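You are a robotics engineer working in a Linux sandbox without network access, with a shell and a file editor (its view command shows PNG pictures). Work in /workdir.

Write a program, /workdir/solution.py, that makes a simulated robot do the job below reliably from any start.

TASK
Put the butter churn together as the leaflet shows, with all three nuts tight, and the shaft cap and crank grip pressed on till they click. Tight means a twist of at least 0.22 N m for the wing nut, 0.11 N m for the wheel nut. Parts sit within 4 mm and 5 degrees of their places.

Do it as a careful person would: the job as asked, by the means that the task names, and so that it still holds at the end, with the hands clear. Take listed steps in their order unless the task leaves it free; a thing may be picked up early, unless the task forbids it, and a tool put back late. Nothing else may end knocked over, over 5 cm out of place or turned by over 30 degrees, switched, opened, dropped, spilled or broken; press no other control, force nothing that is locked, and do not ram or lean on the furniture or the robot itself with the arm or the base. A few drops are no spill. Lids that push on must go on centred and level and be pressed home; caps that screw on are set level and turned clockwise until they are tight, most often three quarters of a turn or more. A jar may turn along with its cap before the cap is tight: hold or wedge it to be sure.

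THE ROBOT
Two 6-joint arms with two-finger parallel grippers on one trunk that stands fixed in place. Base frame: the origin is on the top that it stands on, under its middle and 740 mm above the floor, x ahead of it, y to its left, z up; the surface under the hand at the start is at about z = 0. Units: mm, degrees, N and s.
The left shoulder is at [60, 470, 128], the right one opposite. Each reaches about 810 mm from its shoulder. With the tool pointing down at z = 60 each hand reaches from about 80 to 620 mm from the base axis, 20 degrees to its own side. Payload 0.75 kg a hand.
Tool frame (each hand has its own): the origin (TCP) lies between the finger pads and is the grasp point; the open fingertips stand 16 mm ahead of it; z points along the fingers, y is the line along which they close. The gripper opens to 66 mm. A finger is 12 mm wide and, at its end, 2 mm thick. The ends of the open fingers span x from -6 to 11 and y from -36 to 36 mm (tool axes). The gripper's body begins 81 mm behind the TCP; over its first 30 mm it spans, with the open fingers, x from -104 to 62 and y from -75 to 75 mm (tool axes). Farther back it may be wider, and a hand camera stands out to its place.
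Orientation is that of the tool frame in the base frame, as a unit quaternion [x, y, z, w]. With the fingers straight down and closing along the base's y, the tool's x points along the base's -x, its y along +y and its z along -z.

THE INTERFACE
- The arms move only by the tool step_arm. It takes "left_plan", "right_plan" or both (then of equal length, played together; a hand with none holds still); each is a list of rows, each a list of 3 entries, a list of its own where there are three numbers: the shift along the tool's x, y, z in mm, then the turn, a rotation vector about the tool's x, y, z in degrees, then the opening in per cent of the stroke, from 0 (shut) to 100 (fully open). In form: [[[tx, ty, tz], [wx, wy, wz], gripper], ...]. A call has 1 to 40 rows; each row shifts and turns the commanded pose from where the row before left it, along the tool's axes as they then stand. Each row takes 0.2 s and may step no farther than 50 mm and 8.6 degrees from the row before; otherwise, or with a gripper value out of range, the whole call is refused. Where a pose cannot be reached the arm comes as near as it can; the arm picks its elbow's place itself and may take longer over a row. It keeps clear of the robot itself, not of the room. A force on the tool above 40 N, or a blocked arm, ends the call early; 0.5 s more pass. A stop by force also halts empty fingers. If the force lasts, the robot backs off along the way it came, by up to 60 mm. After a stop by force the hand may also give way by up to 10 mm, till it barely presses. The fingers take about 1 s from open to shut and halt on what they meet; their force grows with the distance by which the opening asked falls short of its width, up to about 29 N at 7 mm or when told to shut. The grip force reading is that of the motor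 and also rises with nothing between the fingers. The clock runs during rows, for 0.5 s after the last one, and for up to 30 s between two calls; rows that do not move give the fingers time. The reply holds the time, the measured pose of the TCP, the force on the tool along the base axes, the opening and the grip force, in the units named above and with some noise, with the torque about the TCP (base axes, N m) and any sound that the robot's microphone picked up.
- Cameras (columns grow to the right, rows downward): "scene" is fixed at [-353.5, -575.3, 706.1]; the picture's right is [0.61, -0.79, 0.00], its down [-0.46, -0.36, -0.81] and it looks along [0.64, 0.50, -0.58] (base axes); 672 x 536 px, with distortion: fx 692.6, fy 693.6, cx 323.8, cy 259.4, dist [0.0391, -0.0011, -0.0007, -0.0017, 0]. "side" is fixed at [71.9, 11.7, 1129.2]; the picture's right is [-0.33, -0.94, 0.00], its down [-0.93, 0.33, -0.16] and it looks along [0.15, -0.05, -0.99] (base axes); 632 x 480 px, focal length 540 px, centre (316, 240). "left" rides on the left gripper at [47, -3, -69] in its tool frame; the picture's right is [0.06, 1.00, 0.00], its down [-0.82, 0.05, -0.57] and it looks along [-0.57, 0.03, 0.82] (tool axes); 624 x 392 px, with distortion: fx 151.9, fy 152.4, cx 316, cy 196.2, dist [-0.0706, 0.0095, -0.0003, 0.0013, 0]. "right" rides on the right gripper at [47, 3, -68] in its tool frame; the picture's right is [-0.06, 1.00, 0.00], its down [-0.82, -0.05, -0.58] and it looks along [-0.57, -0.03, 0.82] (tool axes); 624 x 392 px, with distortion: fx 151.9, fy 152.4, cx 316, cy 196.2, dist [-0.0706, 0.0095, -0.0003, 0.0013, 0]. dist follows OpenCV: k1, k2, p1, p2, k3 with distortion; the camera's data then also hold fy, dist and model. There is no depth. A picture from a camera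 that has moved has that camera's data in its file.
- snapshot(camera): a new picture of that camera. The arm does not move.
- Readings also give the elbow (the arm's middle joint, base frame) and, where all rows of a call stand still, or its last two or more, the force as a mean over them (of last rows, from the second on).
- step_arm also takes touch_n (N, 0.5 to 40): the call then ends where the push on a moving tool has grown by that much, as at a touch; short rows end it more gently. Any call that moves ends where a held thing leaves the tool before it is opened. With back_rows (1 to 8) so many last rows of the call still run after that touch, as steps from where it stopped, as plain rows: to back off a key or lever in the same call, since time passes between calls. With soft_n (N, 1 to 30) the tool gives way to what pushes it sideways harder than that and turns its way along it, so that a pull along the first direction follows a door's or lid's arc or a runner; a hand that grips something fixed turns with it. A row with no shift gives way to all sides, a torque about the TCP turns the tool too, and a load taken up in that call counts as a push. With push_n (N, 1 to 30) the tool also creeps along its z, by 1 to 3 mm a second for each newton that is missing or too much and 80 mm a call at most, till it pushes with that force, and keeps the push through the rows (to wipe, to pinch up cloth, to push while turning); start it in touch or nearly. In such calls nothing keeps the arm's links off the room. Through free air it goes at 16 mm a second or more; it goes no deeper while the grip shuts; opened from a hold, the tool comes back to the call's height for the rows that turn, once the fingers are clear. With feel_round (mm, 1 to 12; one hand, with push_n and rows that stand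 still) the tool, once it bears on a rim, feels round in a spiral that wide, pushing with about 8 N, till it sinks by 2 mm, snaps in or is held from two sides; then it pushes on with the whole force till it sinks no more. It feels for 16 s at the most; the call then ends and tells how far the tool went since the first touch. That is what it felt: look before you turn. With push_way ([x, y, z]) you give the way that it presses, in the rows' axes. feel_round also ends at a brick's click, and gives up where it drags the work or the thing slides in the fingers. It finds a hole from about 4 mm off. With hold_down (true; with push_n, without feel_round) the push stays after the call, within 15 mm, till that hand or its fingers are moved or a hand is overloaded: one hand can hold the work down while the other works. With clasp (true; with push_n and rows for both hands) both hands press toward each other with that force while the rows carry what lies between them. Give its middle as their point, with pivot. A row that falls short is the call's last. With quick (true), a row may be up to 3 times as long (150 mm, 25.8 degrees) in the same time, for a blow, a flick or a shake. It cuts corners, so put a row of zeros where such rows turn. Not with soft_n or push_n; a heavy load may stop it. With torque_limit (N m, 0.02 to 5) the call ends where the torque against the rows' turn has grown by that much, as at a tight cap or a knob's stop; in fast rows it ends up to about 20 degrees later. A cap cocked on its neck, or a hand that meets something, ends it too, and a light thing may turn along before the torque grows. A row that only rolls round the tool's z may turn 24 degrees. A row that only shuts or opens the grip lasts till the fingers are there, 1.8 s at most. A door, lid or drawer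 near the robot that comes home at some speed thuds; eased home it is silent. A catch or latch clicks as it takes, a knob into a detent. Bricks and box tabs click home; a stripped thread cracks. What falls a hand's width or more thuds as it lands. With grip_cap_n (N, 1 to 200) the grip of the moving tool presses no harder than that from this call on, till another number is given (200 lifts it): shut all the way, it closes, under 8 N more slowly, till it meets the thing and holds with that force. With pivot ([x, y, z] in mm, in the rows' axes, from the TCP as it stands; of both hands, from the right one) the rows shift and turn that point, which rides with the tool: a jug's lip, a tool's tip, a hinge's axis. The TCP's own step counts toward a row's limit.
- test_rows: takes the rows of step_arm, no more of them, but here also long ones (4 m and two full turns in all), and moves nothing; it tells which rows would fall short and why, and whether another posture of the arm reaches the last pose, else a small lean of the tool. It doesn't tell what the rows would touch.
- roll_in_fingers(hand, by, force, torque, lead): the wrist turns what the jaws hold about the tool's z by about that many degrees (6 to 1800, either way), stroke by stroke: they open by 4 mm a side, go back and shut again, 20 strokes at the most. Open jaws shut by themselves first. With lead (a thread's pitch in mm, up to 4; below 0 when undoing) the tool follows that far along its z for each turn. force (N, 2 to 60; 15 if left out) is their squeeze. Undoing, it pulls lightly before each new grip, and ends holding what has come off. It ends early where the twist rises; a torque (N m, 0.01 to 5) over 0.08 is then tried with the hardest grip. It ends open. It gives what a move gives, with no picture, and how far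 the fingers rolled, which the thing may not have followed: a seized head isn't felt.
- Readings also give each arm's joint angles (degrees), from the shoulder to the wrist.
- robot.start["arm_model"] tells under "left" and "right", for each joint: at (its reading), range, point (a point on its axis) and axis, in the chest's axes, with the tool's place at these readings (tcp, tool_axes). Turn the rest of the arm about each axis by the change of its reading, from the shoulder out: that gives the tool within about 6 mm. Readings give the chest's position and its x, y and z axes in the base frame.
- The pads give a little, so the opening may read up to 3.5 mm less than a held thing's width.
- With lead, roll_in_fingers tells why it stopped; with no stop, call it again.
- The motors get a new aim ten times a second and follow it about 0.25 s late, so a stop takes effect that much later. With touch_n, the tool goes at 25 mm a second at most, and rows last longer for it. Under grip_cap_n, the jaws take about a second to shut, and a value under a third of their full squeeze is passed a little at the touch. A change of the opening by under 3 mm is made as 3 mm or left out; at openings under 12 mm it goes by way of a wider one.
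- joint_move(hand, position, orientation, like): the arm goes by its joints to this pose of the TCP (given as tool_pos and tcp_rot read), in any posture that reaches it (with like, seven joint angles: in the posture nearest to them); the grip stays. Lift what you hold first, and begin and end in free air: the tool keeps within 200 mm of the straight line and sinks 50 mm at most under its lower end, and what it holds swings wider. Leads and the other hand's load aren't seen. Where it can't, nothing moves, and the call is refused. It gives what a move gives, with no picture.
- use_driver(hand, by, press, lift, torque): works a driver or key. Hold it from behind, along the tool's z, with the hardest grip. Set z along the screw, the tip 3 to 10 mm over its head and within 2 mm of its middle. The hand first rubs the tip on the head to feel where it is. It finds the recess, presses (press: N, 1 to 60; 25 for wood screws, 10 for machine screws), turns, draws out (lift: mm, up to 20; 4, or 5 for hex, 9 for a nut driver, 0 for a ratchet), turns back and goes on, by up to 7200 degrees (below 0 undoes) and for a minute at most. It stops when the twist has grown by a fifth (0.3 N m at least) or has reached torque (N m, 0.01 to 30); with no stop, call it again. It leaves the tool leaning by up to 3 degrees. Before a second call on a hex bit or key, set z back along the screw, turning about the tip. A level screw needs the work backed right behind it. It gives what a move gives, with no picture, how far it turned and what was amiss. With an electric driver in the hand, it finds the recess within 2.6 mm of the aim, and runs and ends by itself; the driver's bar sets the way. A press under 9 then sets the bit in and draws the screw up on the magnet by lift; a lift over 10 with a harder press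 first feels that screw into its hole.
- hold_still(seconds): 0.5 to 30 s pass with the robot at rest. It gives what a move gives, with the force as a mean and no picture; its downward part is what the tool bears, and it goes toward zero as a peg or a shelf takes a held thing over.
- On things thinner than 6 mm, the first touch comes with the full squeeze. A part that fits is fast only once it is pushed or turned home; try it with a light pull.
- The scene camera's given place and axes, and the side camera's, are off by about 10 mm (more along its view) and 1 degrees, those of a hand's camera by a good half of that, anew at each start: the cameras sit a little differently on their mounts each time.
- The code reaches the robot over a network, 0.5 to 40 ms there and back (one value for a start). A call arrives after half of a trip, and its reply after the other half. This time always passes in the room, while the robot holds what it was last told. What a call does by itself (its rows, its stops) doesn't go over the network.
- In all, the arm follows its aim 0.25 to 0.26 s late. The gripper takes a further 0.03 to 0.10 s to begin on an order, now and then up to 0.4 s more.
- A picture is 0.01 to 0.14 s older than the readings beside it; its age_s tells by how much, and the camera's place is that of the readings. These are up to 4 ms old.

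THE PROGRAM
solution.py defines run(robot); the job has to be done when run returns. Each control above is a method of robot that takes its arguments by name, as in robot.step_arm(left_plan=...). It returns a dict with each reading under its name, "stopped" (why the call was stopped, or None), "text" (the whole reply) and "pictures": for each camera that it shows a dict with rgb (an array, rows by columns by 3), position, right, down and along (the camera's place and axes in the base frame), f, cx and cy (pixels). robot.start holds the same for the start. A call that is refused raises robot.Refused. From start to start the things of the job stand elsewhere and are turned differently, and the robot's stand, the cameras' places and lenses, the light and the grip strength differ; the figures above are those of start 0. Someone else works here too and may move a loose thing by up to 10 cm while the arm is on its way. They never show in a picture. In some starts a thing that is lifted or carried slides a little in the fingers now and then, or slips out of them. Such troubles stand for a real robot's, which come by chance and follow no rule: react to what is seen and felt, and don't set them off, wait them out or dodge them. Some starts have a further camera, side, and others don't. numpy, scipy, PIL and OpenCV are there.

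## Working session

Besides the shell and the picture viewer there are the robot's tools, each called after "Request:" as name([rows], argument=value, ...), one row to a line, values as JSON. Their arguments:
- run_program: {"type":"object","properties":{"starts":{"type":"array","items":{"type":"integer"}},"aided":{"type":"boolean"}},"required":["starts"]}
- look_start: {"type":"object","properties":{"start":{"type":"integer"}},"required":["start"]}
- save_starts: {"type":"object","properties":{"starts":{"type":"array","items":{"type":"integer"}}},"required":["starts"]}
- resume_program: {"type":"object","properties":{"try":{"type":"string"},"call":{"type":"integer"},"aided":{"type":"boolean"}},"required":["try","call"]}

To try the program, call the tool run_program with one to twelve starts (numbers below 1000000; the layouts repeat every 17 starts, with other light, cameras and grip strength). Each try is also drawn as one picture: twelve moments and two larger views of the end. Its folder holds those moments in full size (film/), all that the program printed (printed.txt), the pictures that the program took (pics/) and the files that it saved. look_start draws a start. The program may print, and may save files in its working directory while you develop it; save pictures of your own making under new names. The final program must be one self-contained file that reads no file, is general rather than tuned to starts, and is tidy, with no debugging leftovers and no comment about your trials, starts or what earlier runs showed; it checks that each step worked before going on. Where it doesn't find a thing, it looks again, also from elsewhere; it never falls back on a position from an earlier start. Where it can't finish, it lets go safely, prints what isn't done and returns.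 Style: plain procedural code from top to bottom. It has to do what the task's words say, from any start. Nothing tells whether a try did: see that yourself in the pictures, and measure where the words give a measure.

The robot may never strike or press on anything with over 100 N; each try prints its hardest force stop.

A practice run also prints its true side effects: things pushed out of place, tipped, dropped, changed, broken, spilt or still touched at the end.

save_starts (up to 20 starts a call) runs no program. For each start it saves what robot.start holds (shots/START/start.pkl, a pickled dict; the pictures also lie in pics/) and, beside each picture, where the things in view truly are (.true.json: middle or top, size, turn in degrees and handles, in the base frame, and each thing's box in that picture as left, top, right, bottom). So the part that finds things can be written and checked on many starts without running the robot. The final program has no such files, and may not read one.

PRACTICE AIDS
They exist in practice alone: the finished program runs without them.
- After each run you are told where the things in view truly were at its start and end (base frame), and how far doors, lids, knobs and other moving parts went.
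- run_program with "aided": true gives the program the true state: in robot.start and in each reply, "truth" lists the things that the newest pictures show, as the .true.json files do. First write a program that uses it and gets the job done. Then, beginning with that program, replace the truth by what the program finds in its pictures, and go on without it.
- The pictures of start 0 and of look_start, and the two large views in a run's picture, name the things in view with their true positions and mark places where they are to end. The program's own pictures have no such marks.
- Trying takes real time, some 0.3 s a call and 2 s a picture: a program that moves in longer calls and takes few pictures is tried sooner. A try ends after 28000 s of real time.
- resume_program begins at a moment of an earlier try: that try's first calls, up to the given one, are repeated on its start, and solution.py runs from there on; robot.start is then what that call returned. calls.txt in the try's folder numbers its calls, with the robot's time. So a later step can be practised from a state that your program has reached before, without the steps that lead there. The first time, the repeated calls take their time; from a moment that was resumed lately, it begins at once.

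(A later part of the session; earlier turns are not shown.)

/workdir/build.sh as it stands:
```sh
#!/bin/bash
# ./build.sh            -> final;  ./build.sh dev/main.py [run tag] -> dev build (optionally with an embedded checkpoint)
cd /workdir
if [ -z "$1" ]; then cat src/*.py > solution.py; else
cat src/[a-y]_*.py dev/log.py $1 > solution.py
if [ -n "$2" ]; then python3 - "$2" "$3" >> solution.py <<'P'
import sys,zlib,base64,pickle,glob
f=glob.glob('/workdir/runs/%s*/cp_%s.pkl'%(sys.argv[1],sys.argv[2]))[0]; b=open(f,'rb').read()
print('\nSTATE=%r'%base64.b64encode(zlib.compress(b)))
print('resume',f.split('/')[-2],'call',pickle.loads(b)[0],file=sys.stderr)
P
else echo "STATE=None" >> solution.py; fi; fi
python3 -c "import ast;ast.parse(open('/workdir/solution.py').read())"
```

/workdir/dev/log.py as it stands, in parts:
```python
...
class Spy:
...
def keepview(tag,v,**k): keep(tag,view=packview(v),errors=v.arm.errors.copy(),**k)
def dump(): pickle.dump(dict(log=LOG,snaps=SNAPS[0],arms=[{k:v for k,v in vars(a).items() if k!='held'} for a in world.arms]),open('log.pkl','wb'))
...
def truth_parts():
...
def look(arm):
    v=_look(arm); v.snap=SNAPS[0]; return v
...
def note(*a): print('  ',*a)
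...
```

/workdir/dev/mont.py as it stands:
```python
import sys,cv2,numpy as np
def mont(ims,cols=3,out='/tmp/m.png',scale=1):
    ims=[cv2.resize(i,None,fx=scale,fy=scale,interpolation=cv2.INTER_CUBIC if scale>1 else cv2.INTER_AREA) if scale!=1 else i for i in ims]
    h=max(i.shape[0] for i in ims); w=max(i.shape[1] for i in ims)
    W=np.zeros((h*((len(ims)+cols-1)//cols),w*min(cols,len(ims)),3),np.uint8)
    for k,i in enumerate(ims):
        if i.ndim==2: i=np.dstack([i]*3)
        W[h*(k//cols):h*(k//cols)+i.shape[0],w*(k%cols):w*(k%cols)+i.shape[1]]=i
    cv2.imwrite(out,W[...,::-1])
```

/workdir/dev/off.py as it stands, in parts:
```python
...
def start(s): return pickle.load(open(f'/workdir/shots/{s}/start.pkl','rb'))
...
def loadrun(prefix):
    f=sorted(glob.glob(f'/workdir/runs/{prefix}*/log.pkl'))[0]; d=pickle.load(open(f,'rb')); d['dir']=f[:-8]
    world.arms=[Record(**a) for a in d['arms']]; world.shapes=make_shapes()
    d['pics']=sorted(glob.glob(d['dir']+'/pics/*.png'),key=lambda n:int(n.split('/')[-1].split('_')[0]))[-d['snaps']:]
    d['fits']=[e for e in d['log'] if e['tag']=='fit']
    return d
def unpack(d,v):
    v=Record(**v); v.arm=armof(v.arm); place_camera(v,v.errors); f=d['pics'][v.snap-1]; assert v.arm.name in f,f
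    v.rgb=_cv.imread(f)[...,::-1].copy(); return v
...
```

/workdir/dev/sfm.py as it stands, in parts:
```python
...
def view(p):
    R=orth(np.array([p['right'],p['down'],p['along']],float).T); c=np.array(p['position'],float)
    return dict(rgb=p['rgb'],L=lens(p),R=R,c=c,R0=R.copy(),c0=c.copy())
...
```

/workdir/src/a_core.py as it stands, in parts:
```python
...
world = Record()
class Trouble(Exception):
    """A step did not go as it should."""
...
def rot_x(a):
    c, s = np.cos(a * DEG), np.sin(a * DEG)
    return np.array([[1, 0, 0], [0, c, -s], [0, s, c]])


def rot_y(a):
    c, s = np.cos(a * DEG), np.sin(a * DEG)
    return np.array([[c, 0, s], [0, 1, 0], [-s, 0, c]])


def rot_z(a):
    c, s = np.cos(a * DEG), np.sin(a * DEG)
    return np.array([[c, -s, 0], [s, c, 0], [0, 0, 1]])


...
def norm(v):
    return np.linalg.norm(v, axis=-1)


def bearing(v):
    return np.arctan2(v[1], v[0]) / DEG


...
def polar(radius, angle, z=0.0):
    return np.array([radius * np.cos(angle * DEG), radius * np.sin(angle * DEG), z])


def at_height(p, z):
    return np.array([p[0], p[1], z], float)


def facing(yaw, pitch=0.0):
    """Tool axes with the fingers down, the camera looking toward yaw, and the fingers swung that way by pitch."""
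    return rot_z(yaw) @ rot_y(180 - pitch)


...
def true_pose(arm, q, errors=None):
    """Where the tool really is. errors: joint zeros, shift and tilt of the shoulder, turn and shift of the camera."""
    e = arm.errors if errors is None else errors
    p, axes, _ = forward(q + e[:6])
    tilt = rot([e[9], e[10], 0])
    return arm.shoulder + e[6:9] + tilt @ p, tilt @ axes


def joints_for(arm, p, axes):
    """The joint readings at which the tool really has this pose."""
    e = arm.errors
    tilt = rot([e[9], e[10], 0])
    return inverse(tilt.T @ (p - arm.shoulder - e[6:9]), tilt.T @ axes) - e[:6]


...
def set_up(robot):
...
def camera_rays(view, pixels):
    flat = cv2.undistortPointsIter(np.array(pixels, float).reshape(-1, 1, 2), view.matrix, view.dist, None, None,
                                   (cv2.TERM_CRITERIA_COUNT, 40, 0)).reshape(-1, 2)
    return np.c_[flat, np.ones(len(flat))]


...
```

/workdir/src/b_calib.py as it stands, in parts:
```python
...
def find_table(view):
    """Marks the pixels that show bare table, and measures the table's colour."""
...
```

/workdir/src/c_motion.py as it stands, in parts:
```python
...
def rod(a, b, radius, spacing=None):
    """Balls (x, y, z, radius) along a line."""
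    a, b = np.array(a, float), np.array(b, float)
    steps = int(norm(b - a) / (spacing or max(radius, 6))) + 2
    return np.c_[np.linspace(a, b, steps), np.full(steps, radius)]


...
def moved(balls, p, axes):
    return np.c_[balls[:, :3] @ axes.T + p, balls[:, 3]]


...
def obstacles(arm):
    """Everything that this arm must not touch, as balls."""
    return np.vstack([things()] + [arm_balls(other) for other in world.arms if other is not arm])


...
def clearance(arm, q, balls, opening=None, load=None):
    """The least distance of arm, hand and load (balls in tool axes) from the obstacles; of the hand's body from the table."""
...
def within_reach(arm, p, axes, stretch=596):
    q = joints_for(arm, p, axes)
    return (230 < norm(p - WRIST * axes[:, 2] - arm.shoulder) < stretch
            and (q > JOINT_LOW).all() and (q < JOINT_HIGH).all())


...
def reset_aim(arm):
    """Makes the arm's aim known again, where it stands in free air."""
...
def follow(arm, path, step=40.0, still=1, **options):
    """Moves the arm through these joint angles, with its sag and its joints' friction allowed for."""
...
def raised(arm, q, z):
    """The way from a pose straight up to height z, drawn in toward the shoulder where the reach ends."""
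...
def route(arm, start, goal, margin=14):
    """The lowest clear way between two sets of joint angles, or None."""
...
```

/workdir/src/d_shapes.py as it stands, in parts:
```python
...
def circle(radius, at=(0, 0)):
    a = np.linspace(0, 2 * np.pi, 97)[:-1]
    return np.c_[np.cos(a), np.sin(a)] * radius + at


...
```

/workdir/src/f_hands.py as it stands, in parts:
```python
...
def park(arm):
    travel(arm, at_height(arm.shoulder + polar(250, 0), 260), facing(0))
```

View /tmp/m.png

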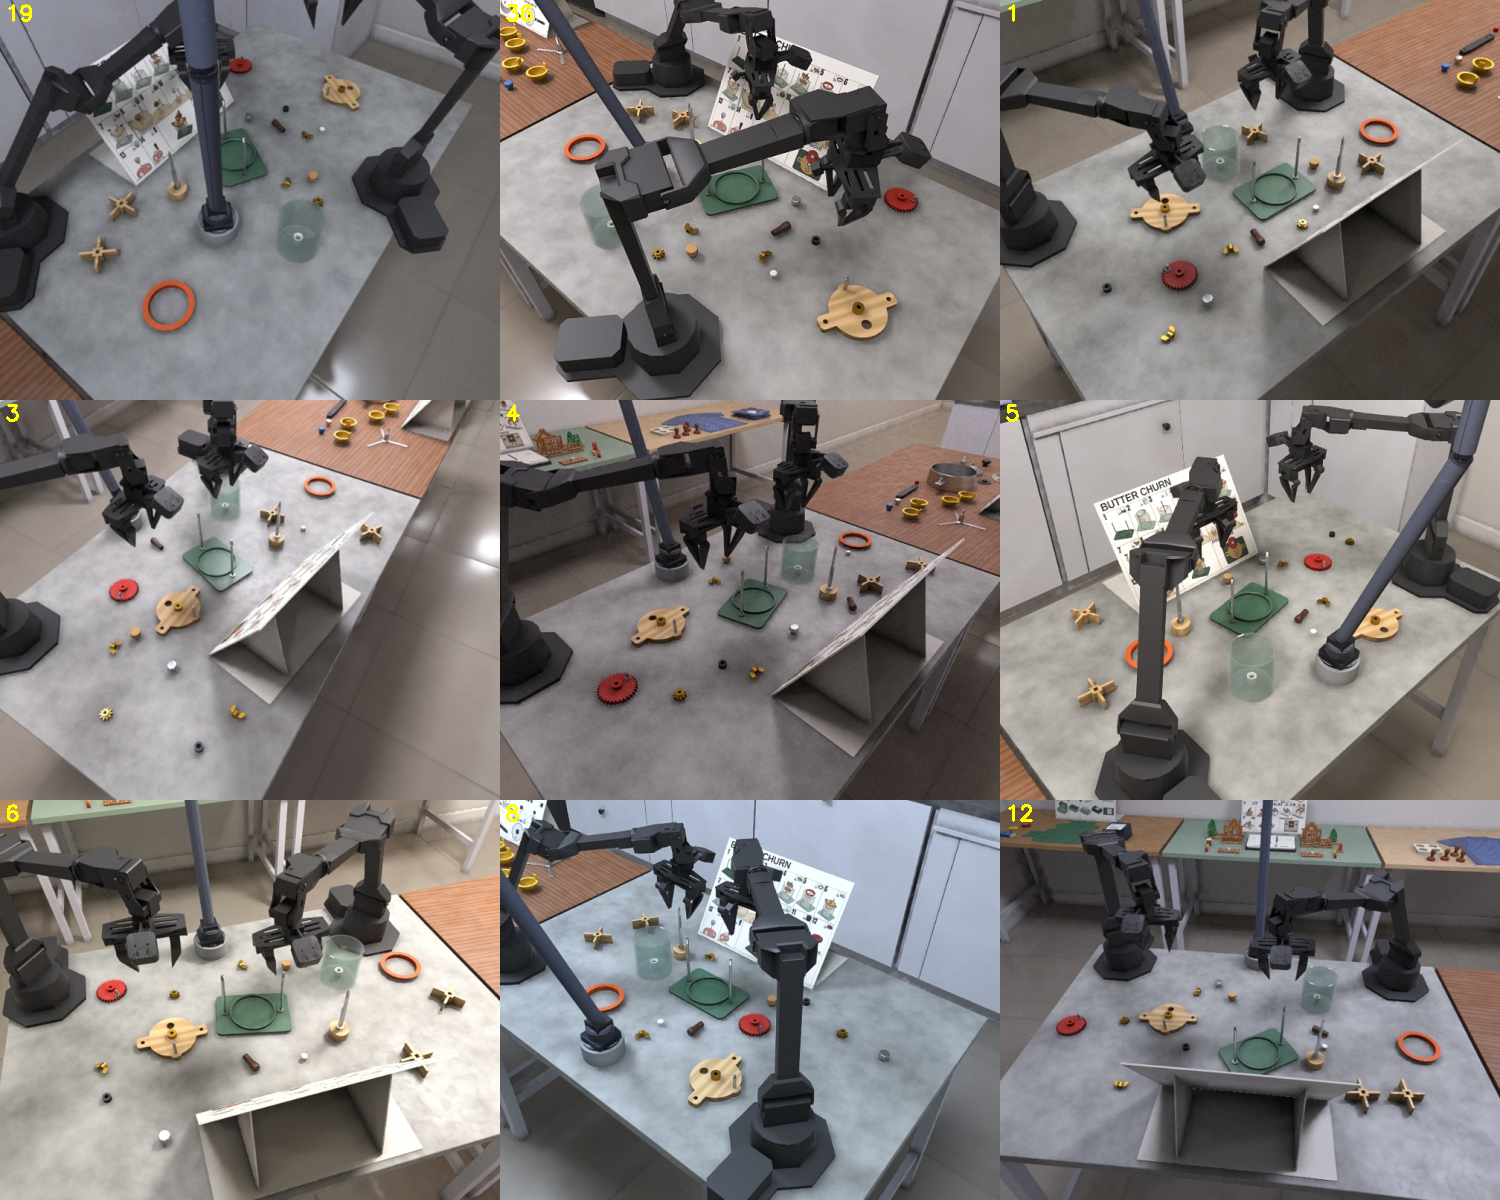

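```bash
cd /workdir && cat > src/j_survey.py <<'E'
# ---------------------------------------------------------------- the first look round

HIGH = 350
LEAFLET_LEAN, LEAFLET_WIDTH, LEAFLET_HEIGHT, LEAFLET_DEPTH = 0.5, 450, 300, 220


def survey_pose(arm, out, radius, z, yaw=0, pitch=0, roll=0):
    """A pose given for the left arm, by its bearing and distance from the shoulder; mirrored for the right one."""
    side = np.sign(arm.shoulder[1])
    axes = rot_z(side * out) @ rot_y(-pitch) @ rot_x(side * roll) @ facing(side * yaw)
    return at_height(arm.shoulder + polar(radius, side * out), z), axes


def rise(arm):
    """Lifts the hand straight up over everything, leaning it outward where the reach ends."""
    path, out = [], bearing(arm.p - arm.shoulder)
    for z in np.linspace(arm.p[2], max(HIGH, arm.p[2]), 8)[1:]:
        for pitch in range(0, 60, 2):
            axes = rot_z(out) @ rot_y(-pitch) @ rot_z(-out) @ arm.axes
            if within_reach(arm, at_height(arm.p, z), axes, 590):
                path.append(joints_for(arm, at_height(arm.p, z), axes))
                break
    follow(arm, path)


def go_high(arm, p, axes):
    goal = joints_for(arm, p, axes)
    path = np.linspace(arm.q, goal, int(abs(goal - arm.q).max() / 10) + 2)[1:]
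    if follow(arm, [(raised(arm, q, HIGH) or [q])[-1] for q in path], 45):
        raise Trouble(world.reply["stopped"])


def track_corners(first, second):
    """Rays to the corners that two pictures from nearly the same place share."""
    one, two = (cv2.cvtColor(view.rgb, cv2.COLOR_RGB2GRAY) for view in (first, second))
    corners = cv2.goodFeaturesToTrack(one, 900, 0.01, 4)
    there, found, _ = cv2.calcOpticalFlowPyrLK(one, two, corners, None, winSize=(13, 13), maxLevel=3)
    back = cv2.calcOpticalFlowPyrLK(two, one, there, None, winSize=(13, 13), maxLevel=3)[0]
    good = (found[:, 0] > 0) & (norm(back - corners)[:, 0] < 0.7)
    return (first, camera_rays(first, corners[good])), (second, camera_rays(second, there[good]))


def triangulate(one, two):
    (first, a), (second, b) = one, two
    a, b = a @ first.frame.T, b @ second.frame.T
    across = np.cross(a, b)
    size = np.maximum(norm(across), 1e-6)
    depth = (np.cross(second.eye - first.eye, b) * across).sum(1) / size ** 2
    good = (depth > 60) & (abs(across @ (second.eye - first.eye)) / size < 0.01 * depth)
    return (first.eye + a * depth[:, None])[good]


def find_leaflet(tracks, slack):
    """Finds the leaning sheet among the corners that stand above the table, and marks it and its stand as obstacles."""
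    points = np.vstack([triangulate(*track) for track in tracks])
    points = points[(points[:, 2] > 40) & (points[:, 2] < LEAFLET_HEIGHT + slack) & (norm(points[:, :2] - [300, 0]) < 600)]
    best = np.zeros(0, int), 0, 0
    for yaw in range(-100, 101):
        offsets = points @ polar(1, yaw, -LEAFLET_LEAN)
        counts = (abs(offsets - offsets[:, None]) < slack).sum(1)
        if len(points) and counts.max() > len(best[0]):
            near = np.flatnonzero(abs(offsets - offsets[counts.argmax()]) < slack)
            best = near, yaw, np.median(offsets[near])
    near, yaw, offset = best
    if len(near) < 40:
        raise Trouble("the leaflet's stand is not found")
    low, high = np.percentile(points[near] @ polar(1, yaw + 90), [1, 99])
    world.dbg = points, near, yaw, offset, low, high
E
cat > dev/m20.py <<'E'
def run(robot):
    set_up(Spy(robot)); world.parts=[]
    try:
        for arm in world.arms: reset_aim(arm); rise(arm)
        for arm in world.arms: go_high(arm,*survey_pose(arm,0,250,HIGH))
        for arm in world.arms:
            for out,radius,yaw,pitch in ((-62,400,50,10),(-30,380,-5,25)):
                for d in (0,4.5):
                    go_high(arm,*survey_pose(arm,out+d,radius,HIGH,yaw,pitch)); keepview('high',look(arm))
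            go_high(arm,*survey_pose(arm,0,250,HIGH))
        print(world.reply['clock'],_time.time()-T0)
    finally: dump()
E
./build.sh dev/m20.py
```

```text
(no output)
```

Request:
run_program(starts=[19,0,12,7])

```text
start 19: the program ran to its end; ended at 33 s after 24 calls; force stops 0; side effects: none; picture: runs/036_start19/film.png
truly, at the start (base frame, mm): churn base middle [225.0, -70.0, 74.0], turned -167.0 degrees; churn jar middle [-70.0, -180.0, 56.0], turned -62.0 degrees; churn shaft middle [120.0, 92.0, 83.0], turned -45.0 degrees; churn paddle middle [91.0, 231.0, 15.0], turned 51.0 degrees; churn paddle middle [-38.0, 279.0, 15.0], turned -92.0 degrees; seal ring middle [-180.0, 126.0, 7.0], turned 6.0 degrees; churn lid middle [438.0, -435.0, 28.0], turned 15.0 degrees; small pinion middle [36.0, -258.0, 8.0], turned 24.0 degrees; spacer bush middle [394.0, -252.0, 6.0], turned 136.0 degrees; crank wheel middle [631.0, -143.0, 14.0], turned -21.0 degrees; cork stopper middle [112.0, -263.0, 13.0], turned -159.0 degrees; wing nut middle [272.0, -287.0, 8.0], turned 47.0 degrees; wing nut middle [108.0, -193.0, 8.0], turned 141.0 degrees; shaft cap middle [285.0, -336.0, 8.0], turned 115.0 degrees; wheel nut middle [368.0, -131.0, 11.0], turned -123.0 degrees; crank grip middle [320.0, -213.0, 10.0], turned -151.0 degrees
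truly, at the end (base frame, mm): churn base middle [225.0, -70.0, 74.0], turned -167.0 degrees; churn jar middle [-70.0, -180.0, 56.0], turned -62.0 degrees; churn shaft middle [120.0, 92.0, 83.0], turned -45.0 degrees; churn paddle middle [91.0, 231.0, 15.0], turned 51.0 degrees; churn paddle middle [-38.0, 279.0, 15.0], turned -92.0 degrees; seal ring middle [-180.0, 126.0, 7.0], turned 6.0 degrees; churn lid middle [438.0, -435.0, 28.0], turned 15.0 degrees; small pinion middle [36.0, -258.0, 8.0], turned 24.0 degrees; spacer bush middle [394.0, -252.0, 6.0], turned 136.0 degrees; crank wheel middle [631.0, -143.0, 14.0], turned -21.0 degrees; cork stopper middle [112.0, -263.0, 13.0], turned -159.0 degrees; wing nut middle [272.0, -287.0, 8.0], turned 47.0 degrees; wing nut middle [108.0, -193.0, 8.0], turned 141.0 degrees; shaft cap middle [285.0, -336.0, 8.0], turned 115.0 degrees; wheel nut middle [368.0, -131.0, 11.0], turned -123.0 degrees; crank grip middle [320.0, -213.0, 10.0], turned -151.0 degrees
33.1 13.253051042556763

start 0: the program ran to its end; ended at 33 s after 24 calls; force stops 0; side effects: none; picture: runs/036_start0/film.png
truly, at the start (base frame, mm): churn base middle [366.0, 4.0, 74.0], turned -93.0 degrees; churn jar middle [367.0, 247.0, 56.0], turned -88.0 degrees; churn shaft middle [450.0, 180.0, 83.0], turned -90.0 degrees; churn paddle middle [484.0, 286.0, 15.0], turned -94.0 degrees; churn paddle middle [241.0, 400.0, 15.0], turned 36.0 degrees; seal ring middle [211.0, 155.0, 7.0], turned 3.0 degrees; churn lid middle [405.0, -249.0, 28.0], turned -103.0 degrees; small pinion middle [361.0, -447.0, 8.0], turned 126.0 degrees; spacer bush middle [532.0, -290.0, 6.0], turned 29.0 degrees; crank wheel middle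 [112.0, -107.0, 14.0], turned -29.0 degrees; cork stopper middle [478.0, 54.0, 13.0], turned -3.0 degrees; wing nut middle [475.0, 111.0, 8.0], turned 164.0 degrees; wing nut middle [178.0, -346.0, 8.0], turned 129.0 degrees; shaft cap middle [256.0, -29.0, 8.0], turned -74.0 degrees; wheel nut middle [349.0, -382.0, 11.0], turned 96.0 degrees; crank grip middle [409.0, 146.0, 10.0], turned -95.0 degrees
truly, at the end (base frame, mm): churn base middle [366.0, 4.0, 74.0], turned -93.0 degrees; churn jar middle [367.0, 247.0, 56.0], turned -88.0 degrees; churn shaft middle [450.0, 180.0, 83.0], turned -90.0 degrees; churn paddle middle [484.0, 286.0, 15.0], turned -94.0 degrees; churn paddle middle [241.0, 400.0, 15.0], turned 36.0 degrees; seal ring middle [211.0, 155.0, 7.0], turned 3.0 degrees; churn lid middle [405.0, -249.0, 28.0], turned -103.0 degrees; small pinion middle [361.0, -447.0, 8.0], turned 126.0 degrees; spacer bush middle [532.0, -290.0, 6.0], turned 29.0 degrees; crank wheel middle [112.0, -107.0, 14.0], turned -29.0 degrees; cork stopper middle [478.0, 54.0, 13.0], turned -3.0 degrees; wing nut middle [475.0, 111.0, 8.0], turned 164.0 degrees; wing nut middle [178.0, -346.0, 8.0], turned 129.0 degrees; shaft cap middle [256.0, -29.0, 8.0], turned -74.0 degrees; wheel nut middle [349.0, -382.0, 11.0], turned 96.0 degrees; crank grip middle [409.0, 146.0, 10.0], turned -95.0 degrees
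32.7 14.134136199951172

start 12: the program ran to its end; ended at 32 s after 24 calls; force stops 0; side effects: none; picture: runs/036_start12/film.png
truly, at the start (base frame, mm): churn base middle [438.0, 29.0, 74.0], turned 124.0 degrees; churn jar middle [203.0, 198.0, 56.0], turned -33.0 degrees; churn shaft middle [450.0, 180.0, 83.0], turned -90.0 degrees; churn paddle middle [549.0, 289.0, 15.0], turned -84.0 degrees; churn paddle middle [539.0, 394.0, 15.0], turned -175.0 degrees; seal ring middle [363.0, 471.0, 7.0], turned -87.0 degrees; churn lid middle [332.0, -246.0, 28.0], turned -87.0 degrees; small pinion middle [353.0, -373.0, 8.0], turned 145.0 degrees; spacer bush middle [435.0, -172.0, 6.0], turned -129.0 degrees; crank wheel middle [388.0, -519.0, 14.0], turned 152.0 degrees; cork stopper middle [215.0, -69.0, 13.0], turned -129.0 degrees; wing nut middle [575.0, -306.0, 8.0], turned -89.0 degrees; wing nut middle [196.0, -185.0, 8.0], turned -15.0 degrees; shaft cap middle [394.0, 210.0, 8.0], turned -44.0 degrees; wheel nut middle [152.0, -121.0, 11.0], turned -68.0 degrees; crank grip middle [335.0, 203.0, 10.0], turned 64.0 degrees
truly, at the end (base frame, mm): churn base middle [438.0, 29.0, 74.0], turned 124.0 degrees; churn jar middle [203.0, 198.0, 56.0], turned -33.0 degrees; churn shaft middle [450.0, 180.0, 83.0], turned -90.0 degrees; churn paddle middle [549.0, 289.0, 15.0], turned -84.0 degrees; churn paddle middle [539.0, 394.0, 15.0], turned -175.0 degrees; seal ring middle [363.0, 471.0, 7.0], turned -87.0 degrees; churn lid middle [332.0, -246.0, 28.0], turned -87.0 degrees; small pinion middle [353.0, -373.0, 8.0], turned 145.0 degrees; spacer bush middle [435.0, -172.0, 6.0], turned -129.0 degrees; crank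 wheel middle [388.0, -519.0, 14.0], turned 152.0 degrees; cork stopper middle [215.0, -69.0, 13.0], turned -129.0 degrees; wing nut middle [575.0, -306.0, 8.0], turned -89.0 degrees; wing nut middle [196.0, -185.0, 8.0], turned -15.0 degrees; shaft cap middle [394.0, 210.0, 8.0], turned -44.0 degrees; wheel nut middle [152.0, -121.0, 11.0], turned -68.0 degrees; crank grip middle [335.0, 203.0, 10.0], turned 64.0 degrees
32.3 13.918786764144897

start 7: the program ran to its end; ended at 32 s after 24 calls; force stops 0; side effects: none; picture: runs/036_start7/film.png
truly, at the start (base frame, mm): churn base middle [425.0, 88.0, 74.0], turned 84.0 degrees; churn jar middle [230.0, 272.0, 56.0], turned 76.0 degrees; churn shaft middle [450.0, 230.0, 83.0], turned -90.0 degrees; churn paddle middle [541.0, 269.0, 15.0], turned -12.0 degrees; churn paddle middle [484.0, 417.0, 15.0], turned 143.0 degrees; seal ring middle [312.0, 461.0, 7.0], turned -87.0 degrees; churn lid middle [353.0, -148.0, 28.0], turned -86.0 degrees; small pinion middle [241.0, -258.0, 8.0], turned -143.0 degrees; spacer bush middle [395.0, -311.0, 6.0], turned 108.0 degrees; crank wheel middle [288.0, -360.0, 14.0], turned -169.0 degrees; cork stopper middle [285.0, 22.0, 13.0], turned -16.0 degrees; wing nut middle [502.0, -81.0, 8.0], turned -168.0 degrees; wing nut middle [463.0, -203.0, 8.0], turned 175.0 degrees; shaft cap middle [306.0, 100.0, 8.0], turned -34.0 degrees; wheel nut middle [542.0, -311.0, 11.0], turned 43.0 degrees; crank grip middle [152.0, -26.0, 10.0], turned -67.0 degrees
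truly, at the end (base frame, mm): churn base middle [425.0, 88.0, 74.0], turned 84.0 degrees; churn jar middle [230.0, 272.0, 56.0], turned 76.0 degrees; churn shaft middle [450.0, 230.0, 83.0], turned -90.0 degrees; churn paddle middle [541.0, 269.0, 15.0], turned -12.0 degrees; churn paddle middle [484.0, 417.0, 15.0], turned 143.0 degrees; seal ring middle [312.0, 461.0, 7.0], turned -87.0 degrees; churn lid middle [353.0, -148.0, 28.0], turned -86.0 degrees; small pinion middle [241.0, -258.0, 8.0], turned -143.0 degrees; spacer bush middle [395.0, -311.0, 6.0], turned 108.0 degrees; crank wheel middle [288.0, -360.0, 14.0], turned -169.0 degrees; cork stopper middle [285.0, 22.0, 13.0], turned -16.0 degrees; wing nut middle [502.0, -81.0, 8.0], turned -168.0 degrees; wing nut middle [463.0, -203.0, 8.0], turned 175.0 degrees; shaft cap middle [306.0, 100.0, 8.0], turned -34.0 degrees; wheel nut middle [542.0, -311.0, 11.0], turned 43.0 degrees; crank grip middle [152.0, -26.0, 10.0], turned -67.0 degrees
32.5 13.540467023849487
```

```bash
cd /workdir; ls runs | tail -4
```

```text
036_start0
036_start12
036_start19
036_start7
```

```bash
cd /workdir/dev && cat >> off.py <<'E'
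def runviews(prefix,tags=None):
    d=loadrun(prefix); out=[]
    for e in d['log']:
        if 'view' in e and (tags is None or e['tag'] in tags):
            v=unpack(d,e['view']); v.tag=e['tag']; out.append(v)
    return d,out
E
python3 - <<'E'
from off import *
ims=[];pl=[]
for s in (19,0,12,7):
    d,V=runviews('036_start%d/'%s if 0 else '036_start%d'%s)
    tr=[track_corners(V[i],V[i+1]) for i in range(0,8,2)]
    t=time.time(); find_leaflet(tr,12); P,near,yaw,off,lo,hi=world.dbg; print(s,len(P),len(near),yaw,off,lo,hi,hi-lo,time.time()-t,[len(triangulate(*x)) for x in tr])
    im=np.zeros((400,400,3),'u1')
    for k,p in enumerate(P): cv2.circle(im,(int(200-p[1]/2.5),int(350-p[0]/2.5)),1,(255,int(min(p[2],255)),0) if k in near else (0,100,255))
    pl.append(im)
    if s in(19,0): ims+=[v.rgb for v in V[::2]]
mont(ims,4,scale=.62); mont(pl,4,'/tmp/m2.png')
E
```

```text
19 374 258 45 264.9810347025325 -373.3873733580465 21.97733956922042 395.3647129272669 0.03245806694030762 [313, 26, 134, 124]
0 475 142 2 518.0120795613432 -201.0874804794808 203.54988785750908 404.6373683369899 0.05312371253967285 [223, 92, 262, 204]
12 364 212 -3 551.9886340681769 -145.2681717777864 245.4305767446073 390.69874852239366 0.02969956398010254 [237, 180, 184, 40]
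7 324 131 -2 545.810658151639 -240.03813390362768 194.47921947461455 434.5173533782422 0.02364182472229004 [203, 204, 155, 202]
```

View /tmp/m.png

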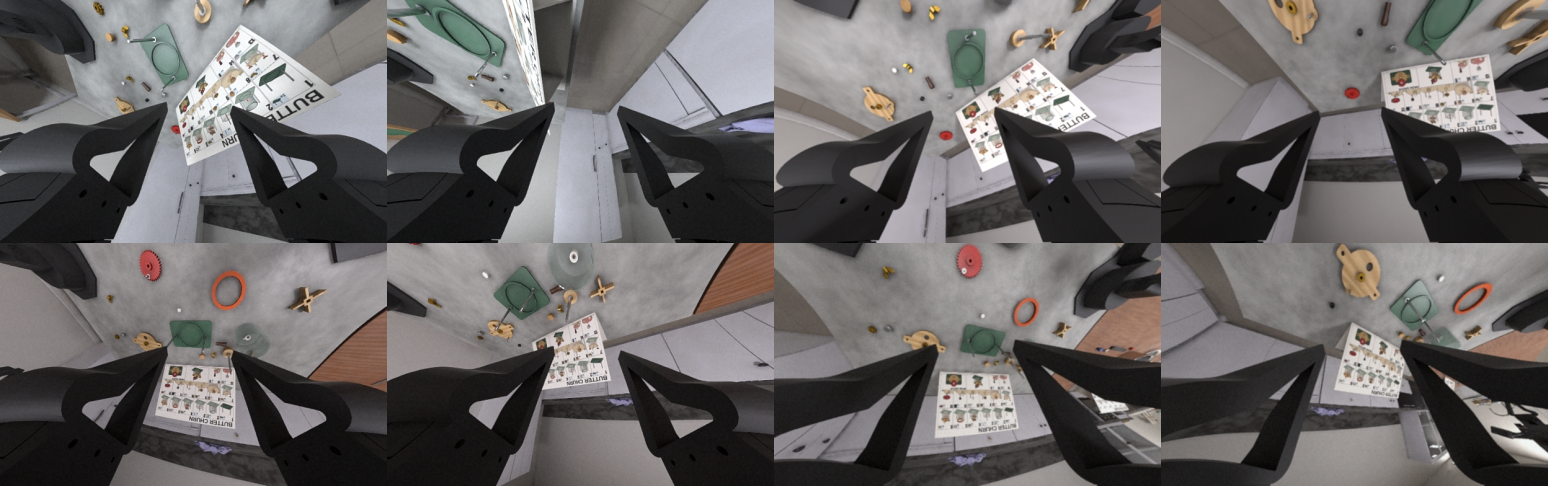

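View /tmp/m2.png

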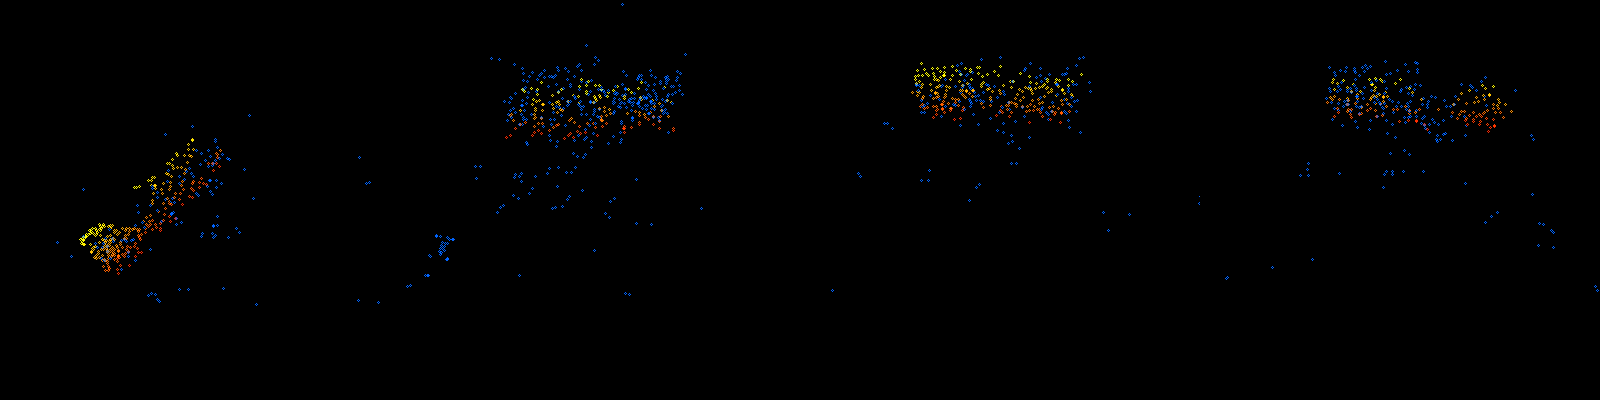

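```bash
cd /workdir && python3 - <<'E'
s=open('src/j_survey.py').read()
s=s.replace("""    low, high = np.percentile(points[near] @ polar(1, yaw + 90), [1, 99])
    world.dbg = points, near, yaw, offset, low, high
""","""    along = points[near] @ polar(1, yaw + 90)
    middle = np.percentile(along[abs(along - np.median(along)) < LEAFLET_WIDTH * 0.8], [1.5, 98.5]).mean()
    side = LEAFLET_WIDTH / 2 - 10
    balls = [rod((22 + LEAFLET_LEAN * z, -side, z), (22 + LEAFLET_LEAN * z, side, z), 20, 28) for z in range(0, LEAFLET_HEIGHT, 25)]
    balls += [rod((150, y, 0), (150, y, 250), 20, 40) for y in (-150, 150)] + [rod((x, -side, -10), (x, side, -10), 20, 50) for x in (70, 120, 170)]
    world.leaflet_balls = moved(np.vstack(balls), rot_z(yaw) @ [offset, middle, 0], rot_z(yaw)) + [0, 0, 0, 2 * slack - 12]
    note('leaflet', len(points), len(near), yaw, offset, middle)


def survey_views(arm, poses, margin):
    \"\"\"Pictures from these poses, or from as much above them as the obstacles ask for.\"\"\"
    views = []
    for pose in poses:
        low = joints_for(arm, *survey_pose(arm, *pose))
        for q in [low] + raised(arm, low, HIGH):
            path = (within_reach(arm, *true_pose(arm, q), 599) and clearance(arm, q, obstacles(arm)) > margin
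                    and route(arm, arm.q, q, margin))
            if path:
                if follow(arm, path, 45):
                    raise Trouble(world.reply["stopped"])
                views.append(look(arm))
                find_table(views[-1])
                break
    return views
""").replace(", LEAFLET_DEPTH = 0.5, 450, 300, 220"," = 0.5, 450, 300").replace("LEAFLET_LEAN, LEAFLET_WIDTH, LEAFLET_HEIGHT =","LEAFLET_LEAN, LEAFLET_WIDTH, LEAFLET_HEIGHT =")
s=s.replace("HIGH = 350\n","""HIGH = 350
# Poses of the hand: bearing and distance from the shoulder, height, yaw, pitch and roll.
MAIN_POSES = ((0, 280, 230, 60, 0, 0), (0, 480, 230, 0, 20, 0), (-15, 400, 260, -90, 0, 15), (-20, 520, 225, 40, 25, 0),
              (-30, 300, 225, -40, -12, 0), (-40, 450, 240, 90, 0, -15), (-45, 540, 225, -20, 15, 10), (-55, 330, 260, 20, 10, 18),
              (-62, 500, 225, -80, 5, 0), (-70, 540, 230, 60, 12, -12), (-80, 380, 225, 110, 0, 0), (-90, 280, 240, -30, 15, -15))
BACK_POSES = ((-105, 360, 230, 20, 15, 0), (-120, 420, 230, -40, 20, 0), (-130, 300, 240, 30, 10, 0), (-150, 300, 230, 70, 15, 0))
LOW_POSES = ((-5, 330, 110, -70, 10, 20), (-25, 520, 120, 20, 25, -10), (-45, 300, 110, 100, -20, 0), (-65, 450, 110, -20, 0, -22))
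""")
open('src/j_survey.py','w').write(s)
E
cat > dev/m21.py <<'E'
def run(robot):
    set_up(Spy(robot)); world.parts=[]
    try:
        for arm in world.arms: arm.grip=0; reset_aim(arm); rise(arm)
        for arm in world.arms: go_high(arm,*survey_pose(arm,0,250,HIGH))
        V=[]
        for arm in world.arms:
            for out,radius,yaw,pitch in ((-62,400,50,10),(-40,380,5,20)):
                for d in (0,4.5):
                    go_high(arm,*survey_pose(arm,out+d,radius,HIGH,yaw,pitch)); V.append(look(arm)); keepview('high',V[-1])
            go_high(arm,*survey_pose(arm,0,250,HIGH))
        find_leaflet([track_corners(*V[i:i+2]) for i in range(0,8,2)],25)
        for arm in world.arms:
            for v in survey_views(arm,MAIN_POSES,20): keepview('main',v)
            for v in survey_views(arm,BACK_POSES,30): keepview('back',v)
            park(arm)
        lb=world.leaflet_balls; truth_parts(); world.leaflet_balls=lb
        for arm in world.arms:
            for v in survey_views(arm,LOW_POSES,35): keepview('low',v)
            park(arm)
        print(world.reply['clock'],_time.time()-T0,_time.process_time(),SNAPS)
        pickle.dump(robot.start['truth'],open('truth.pkl','wb'))
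    finally: dump()
E
./build.sh dev/m21.py
```

```text
(no output)
```

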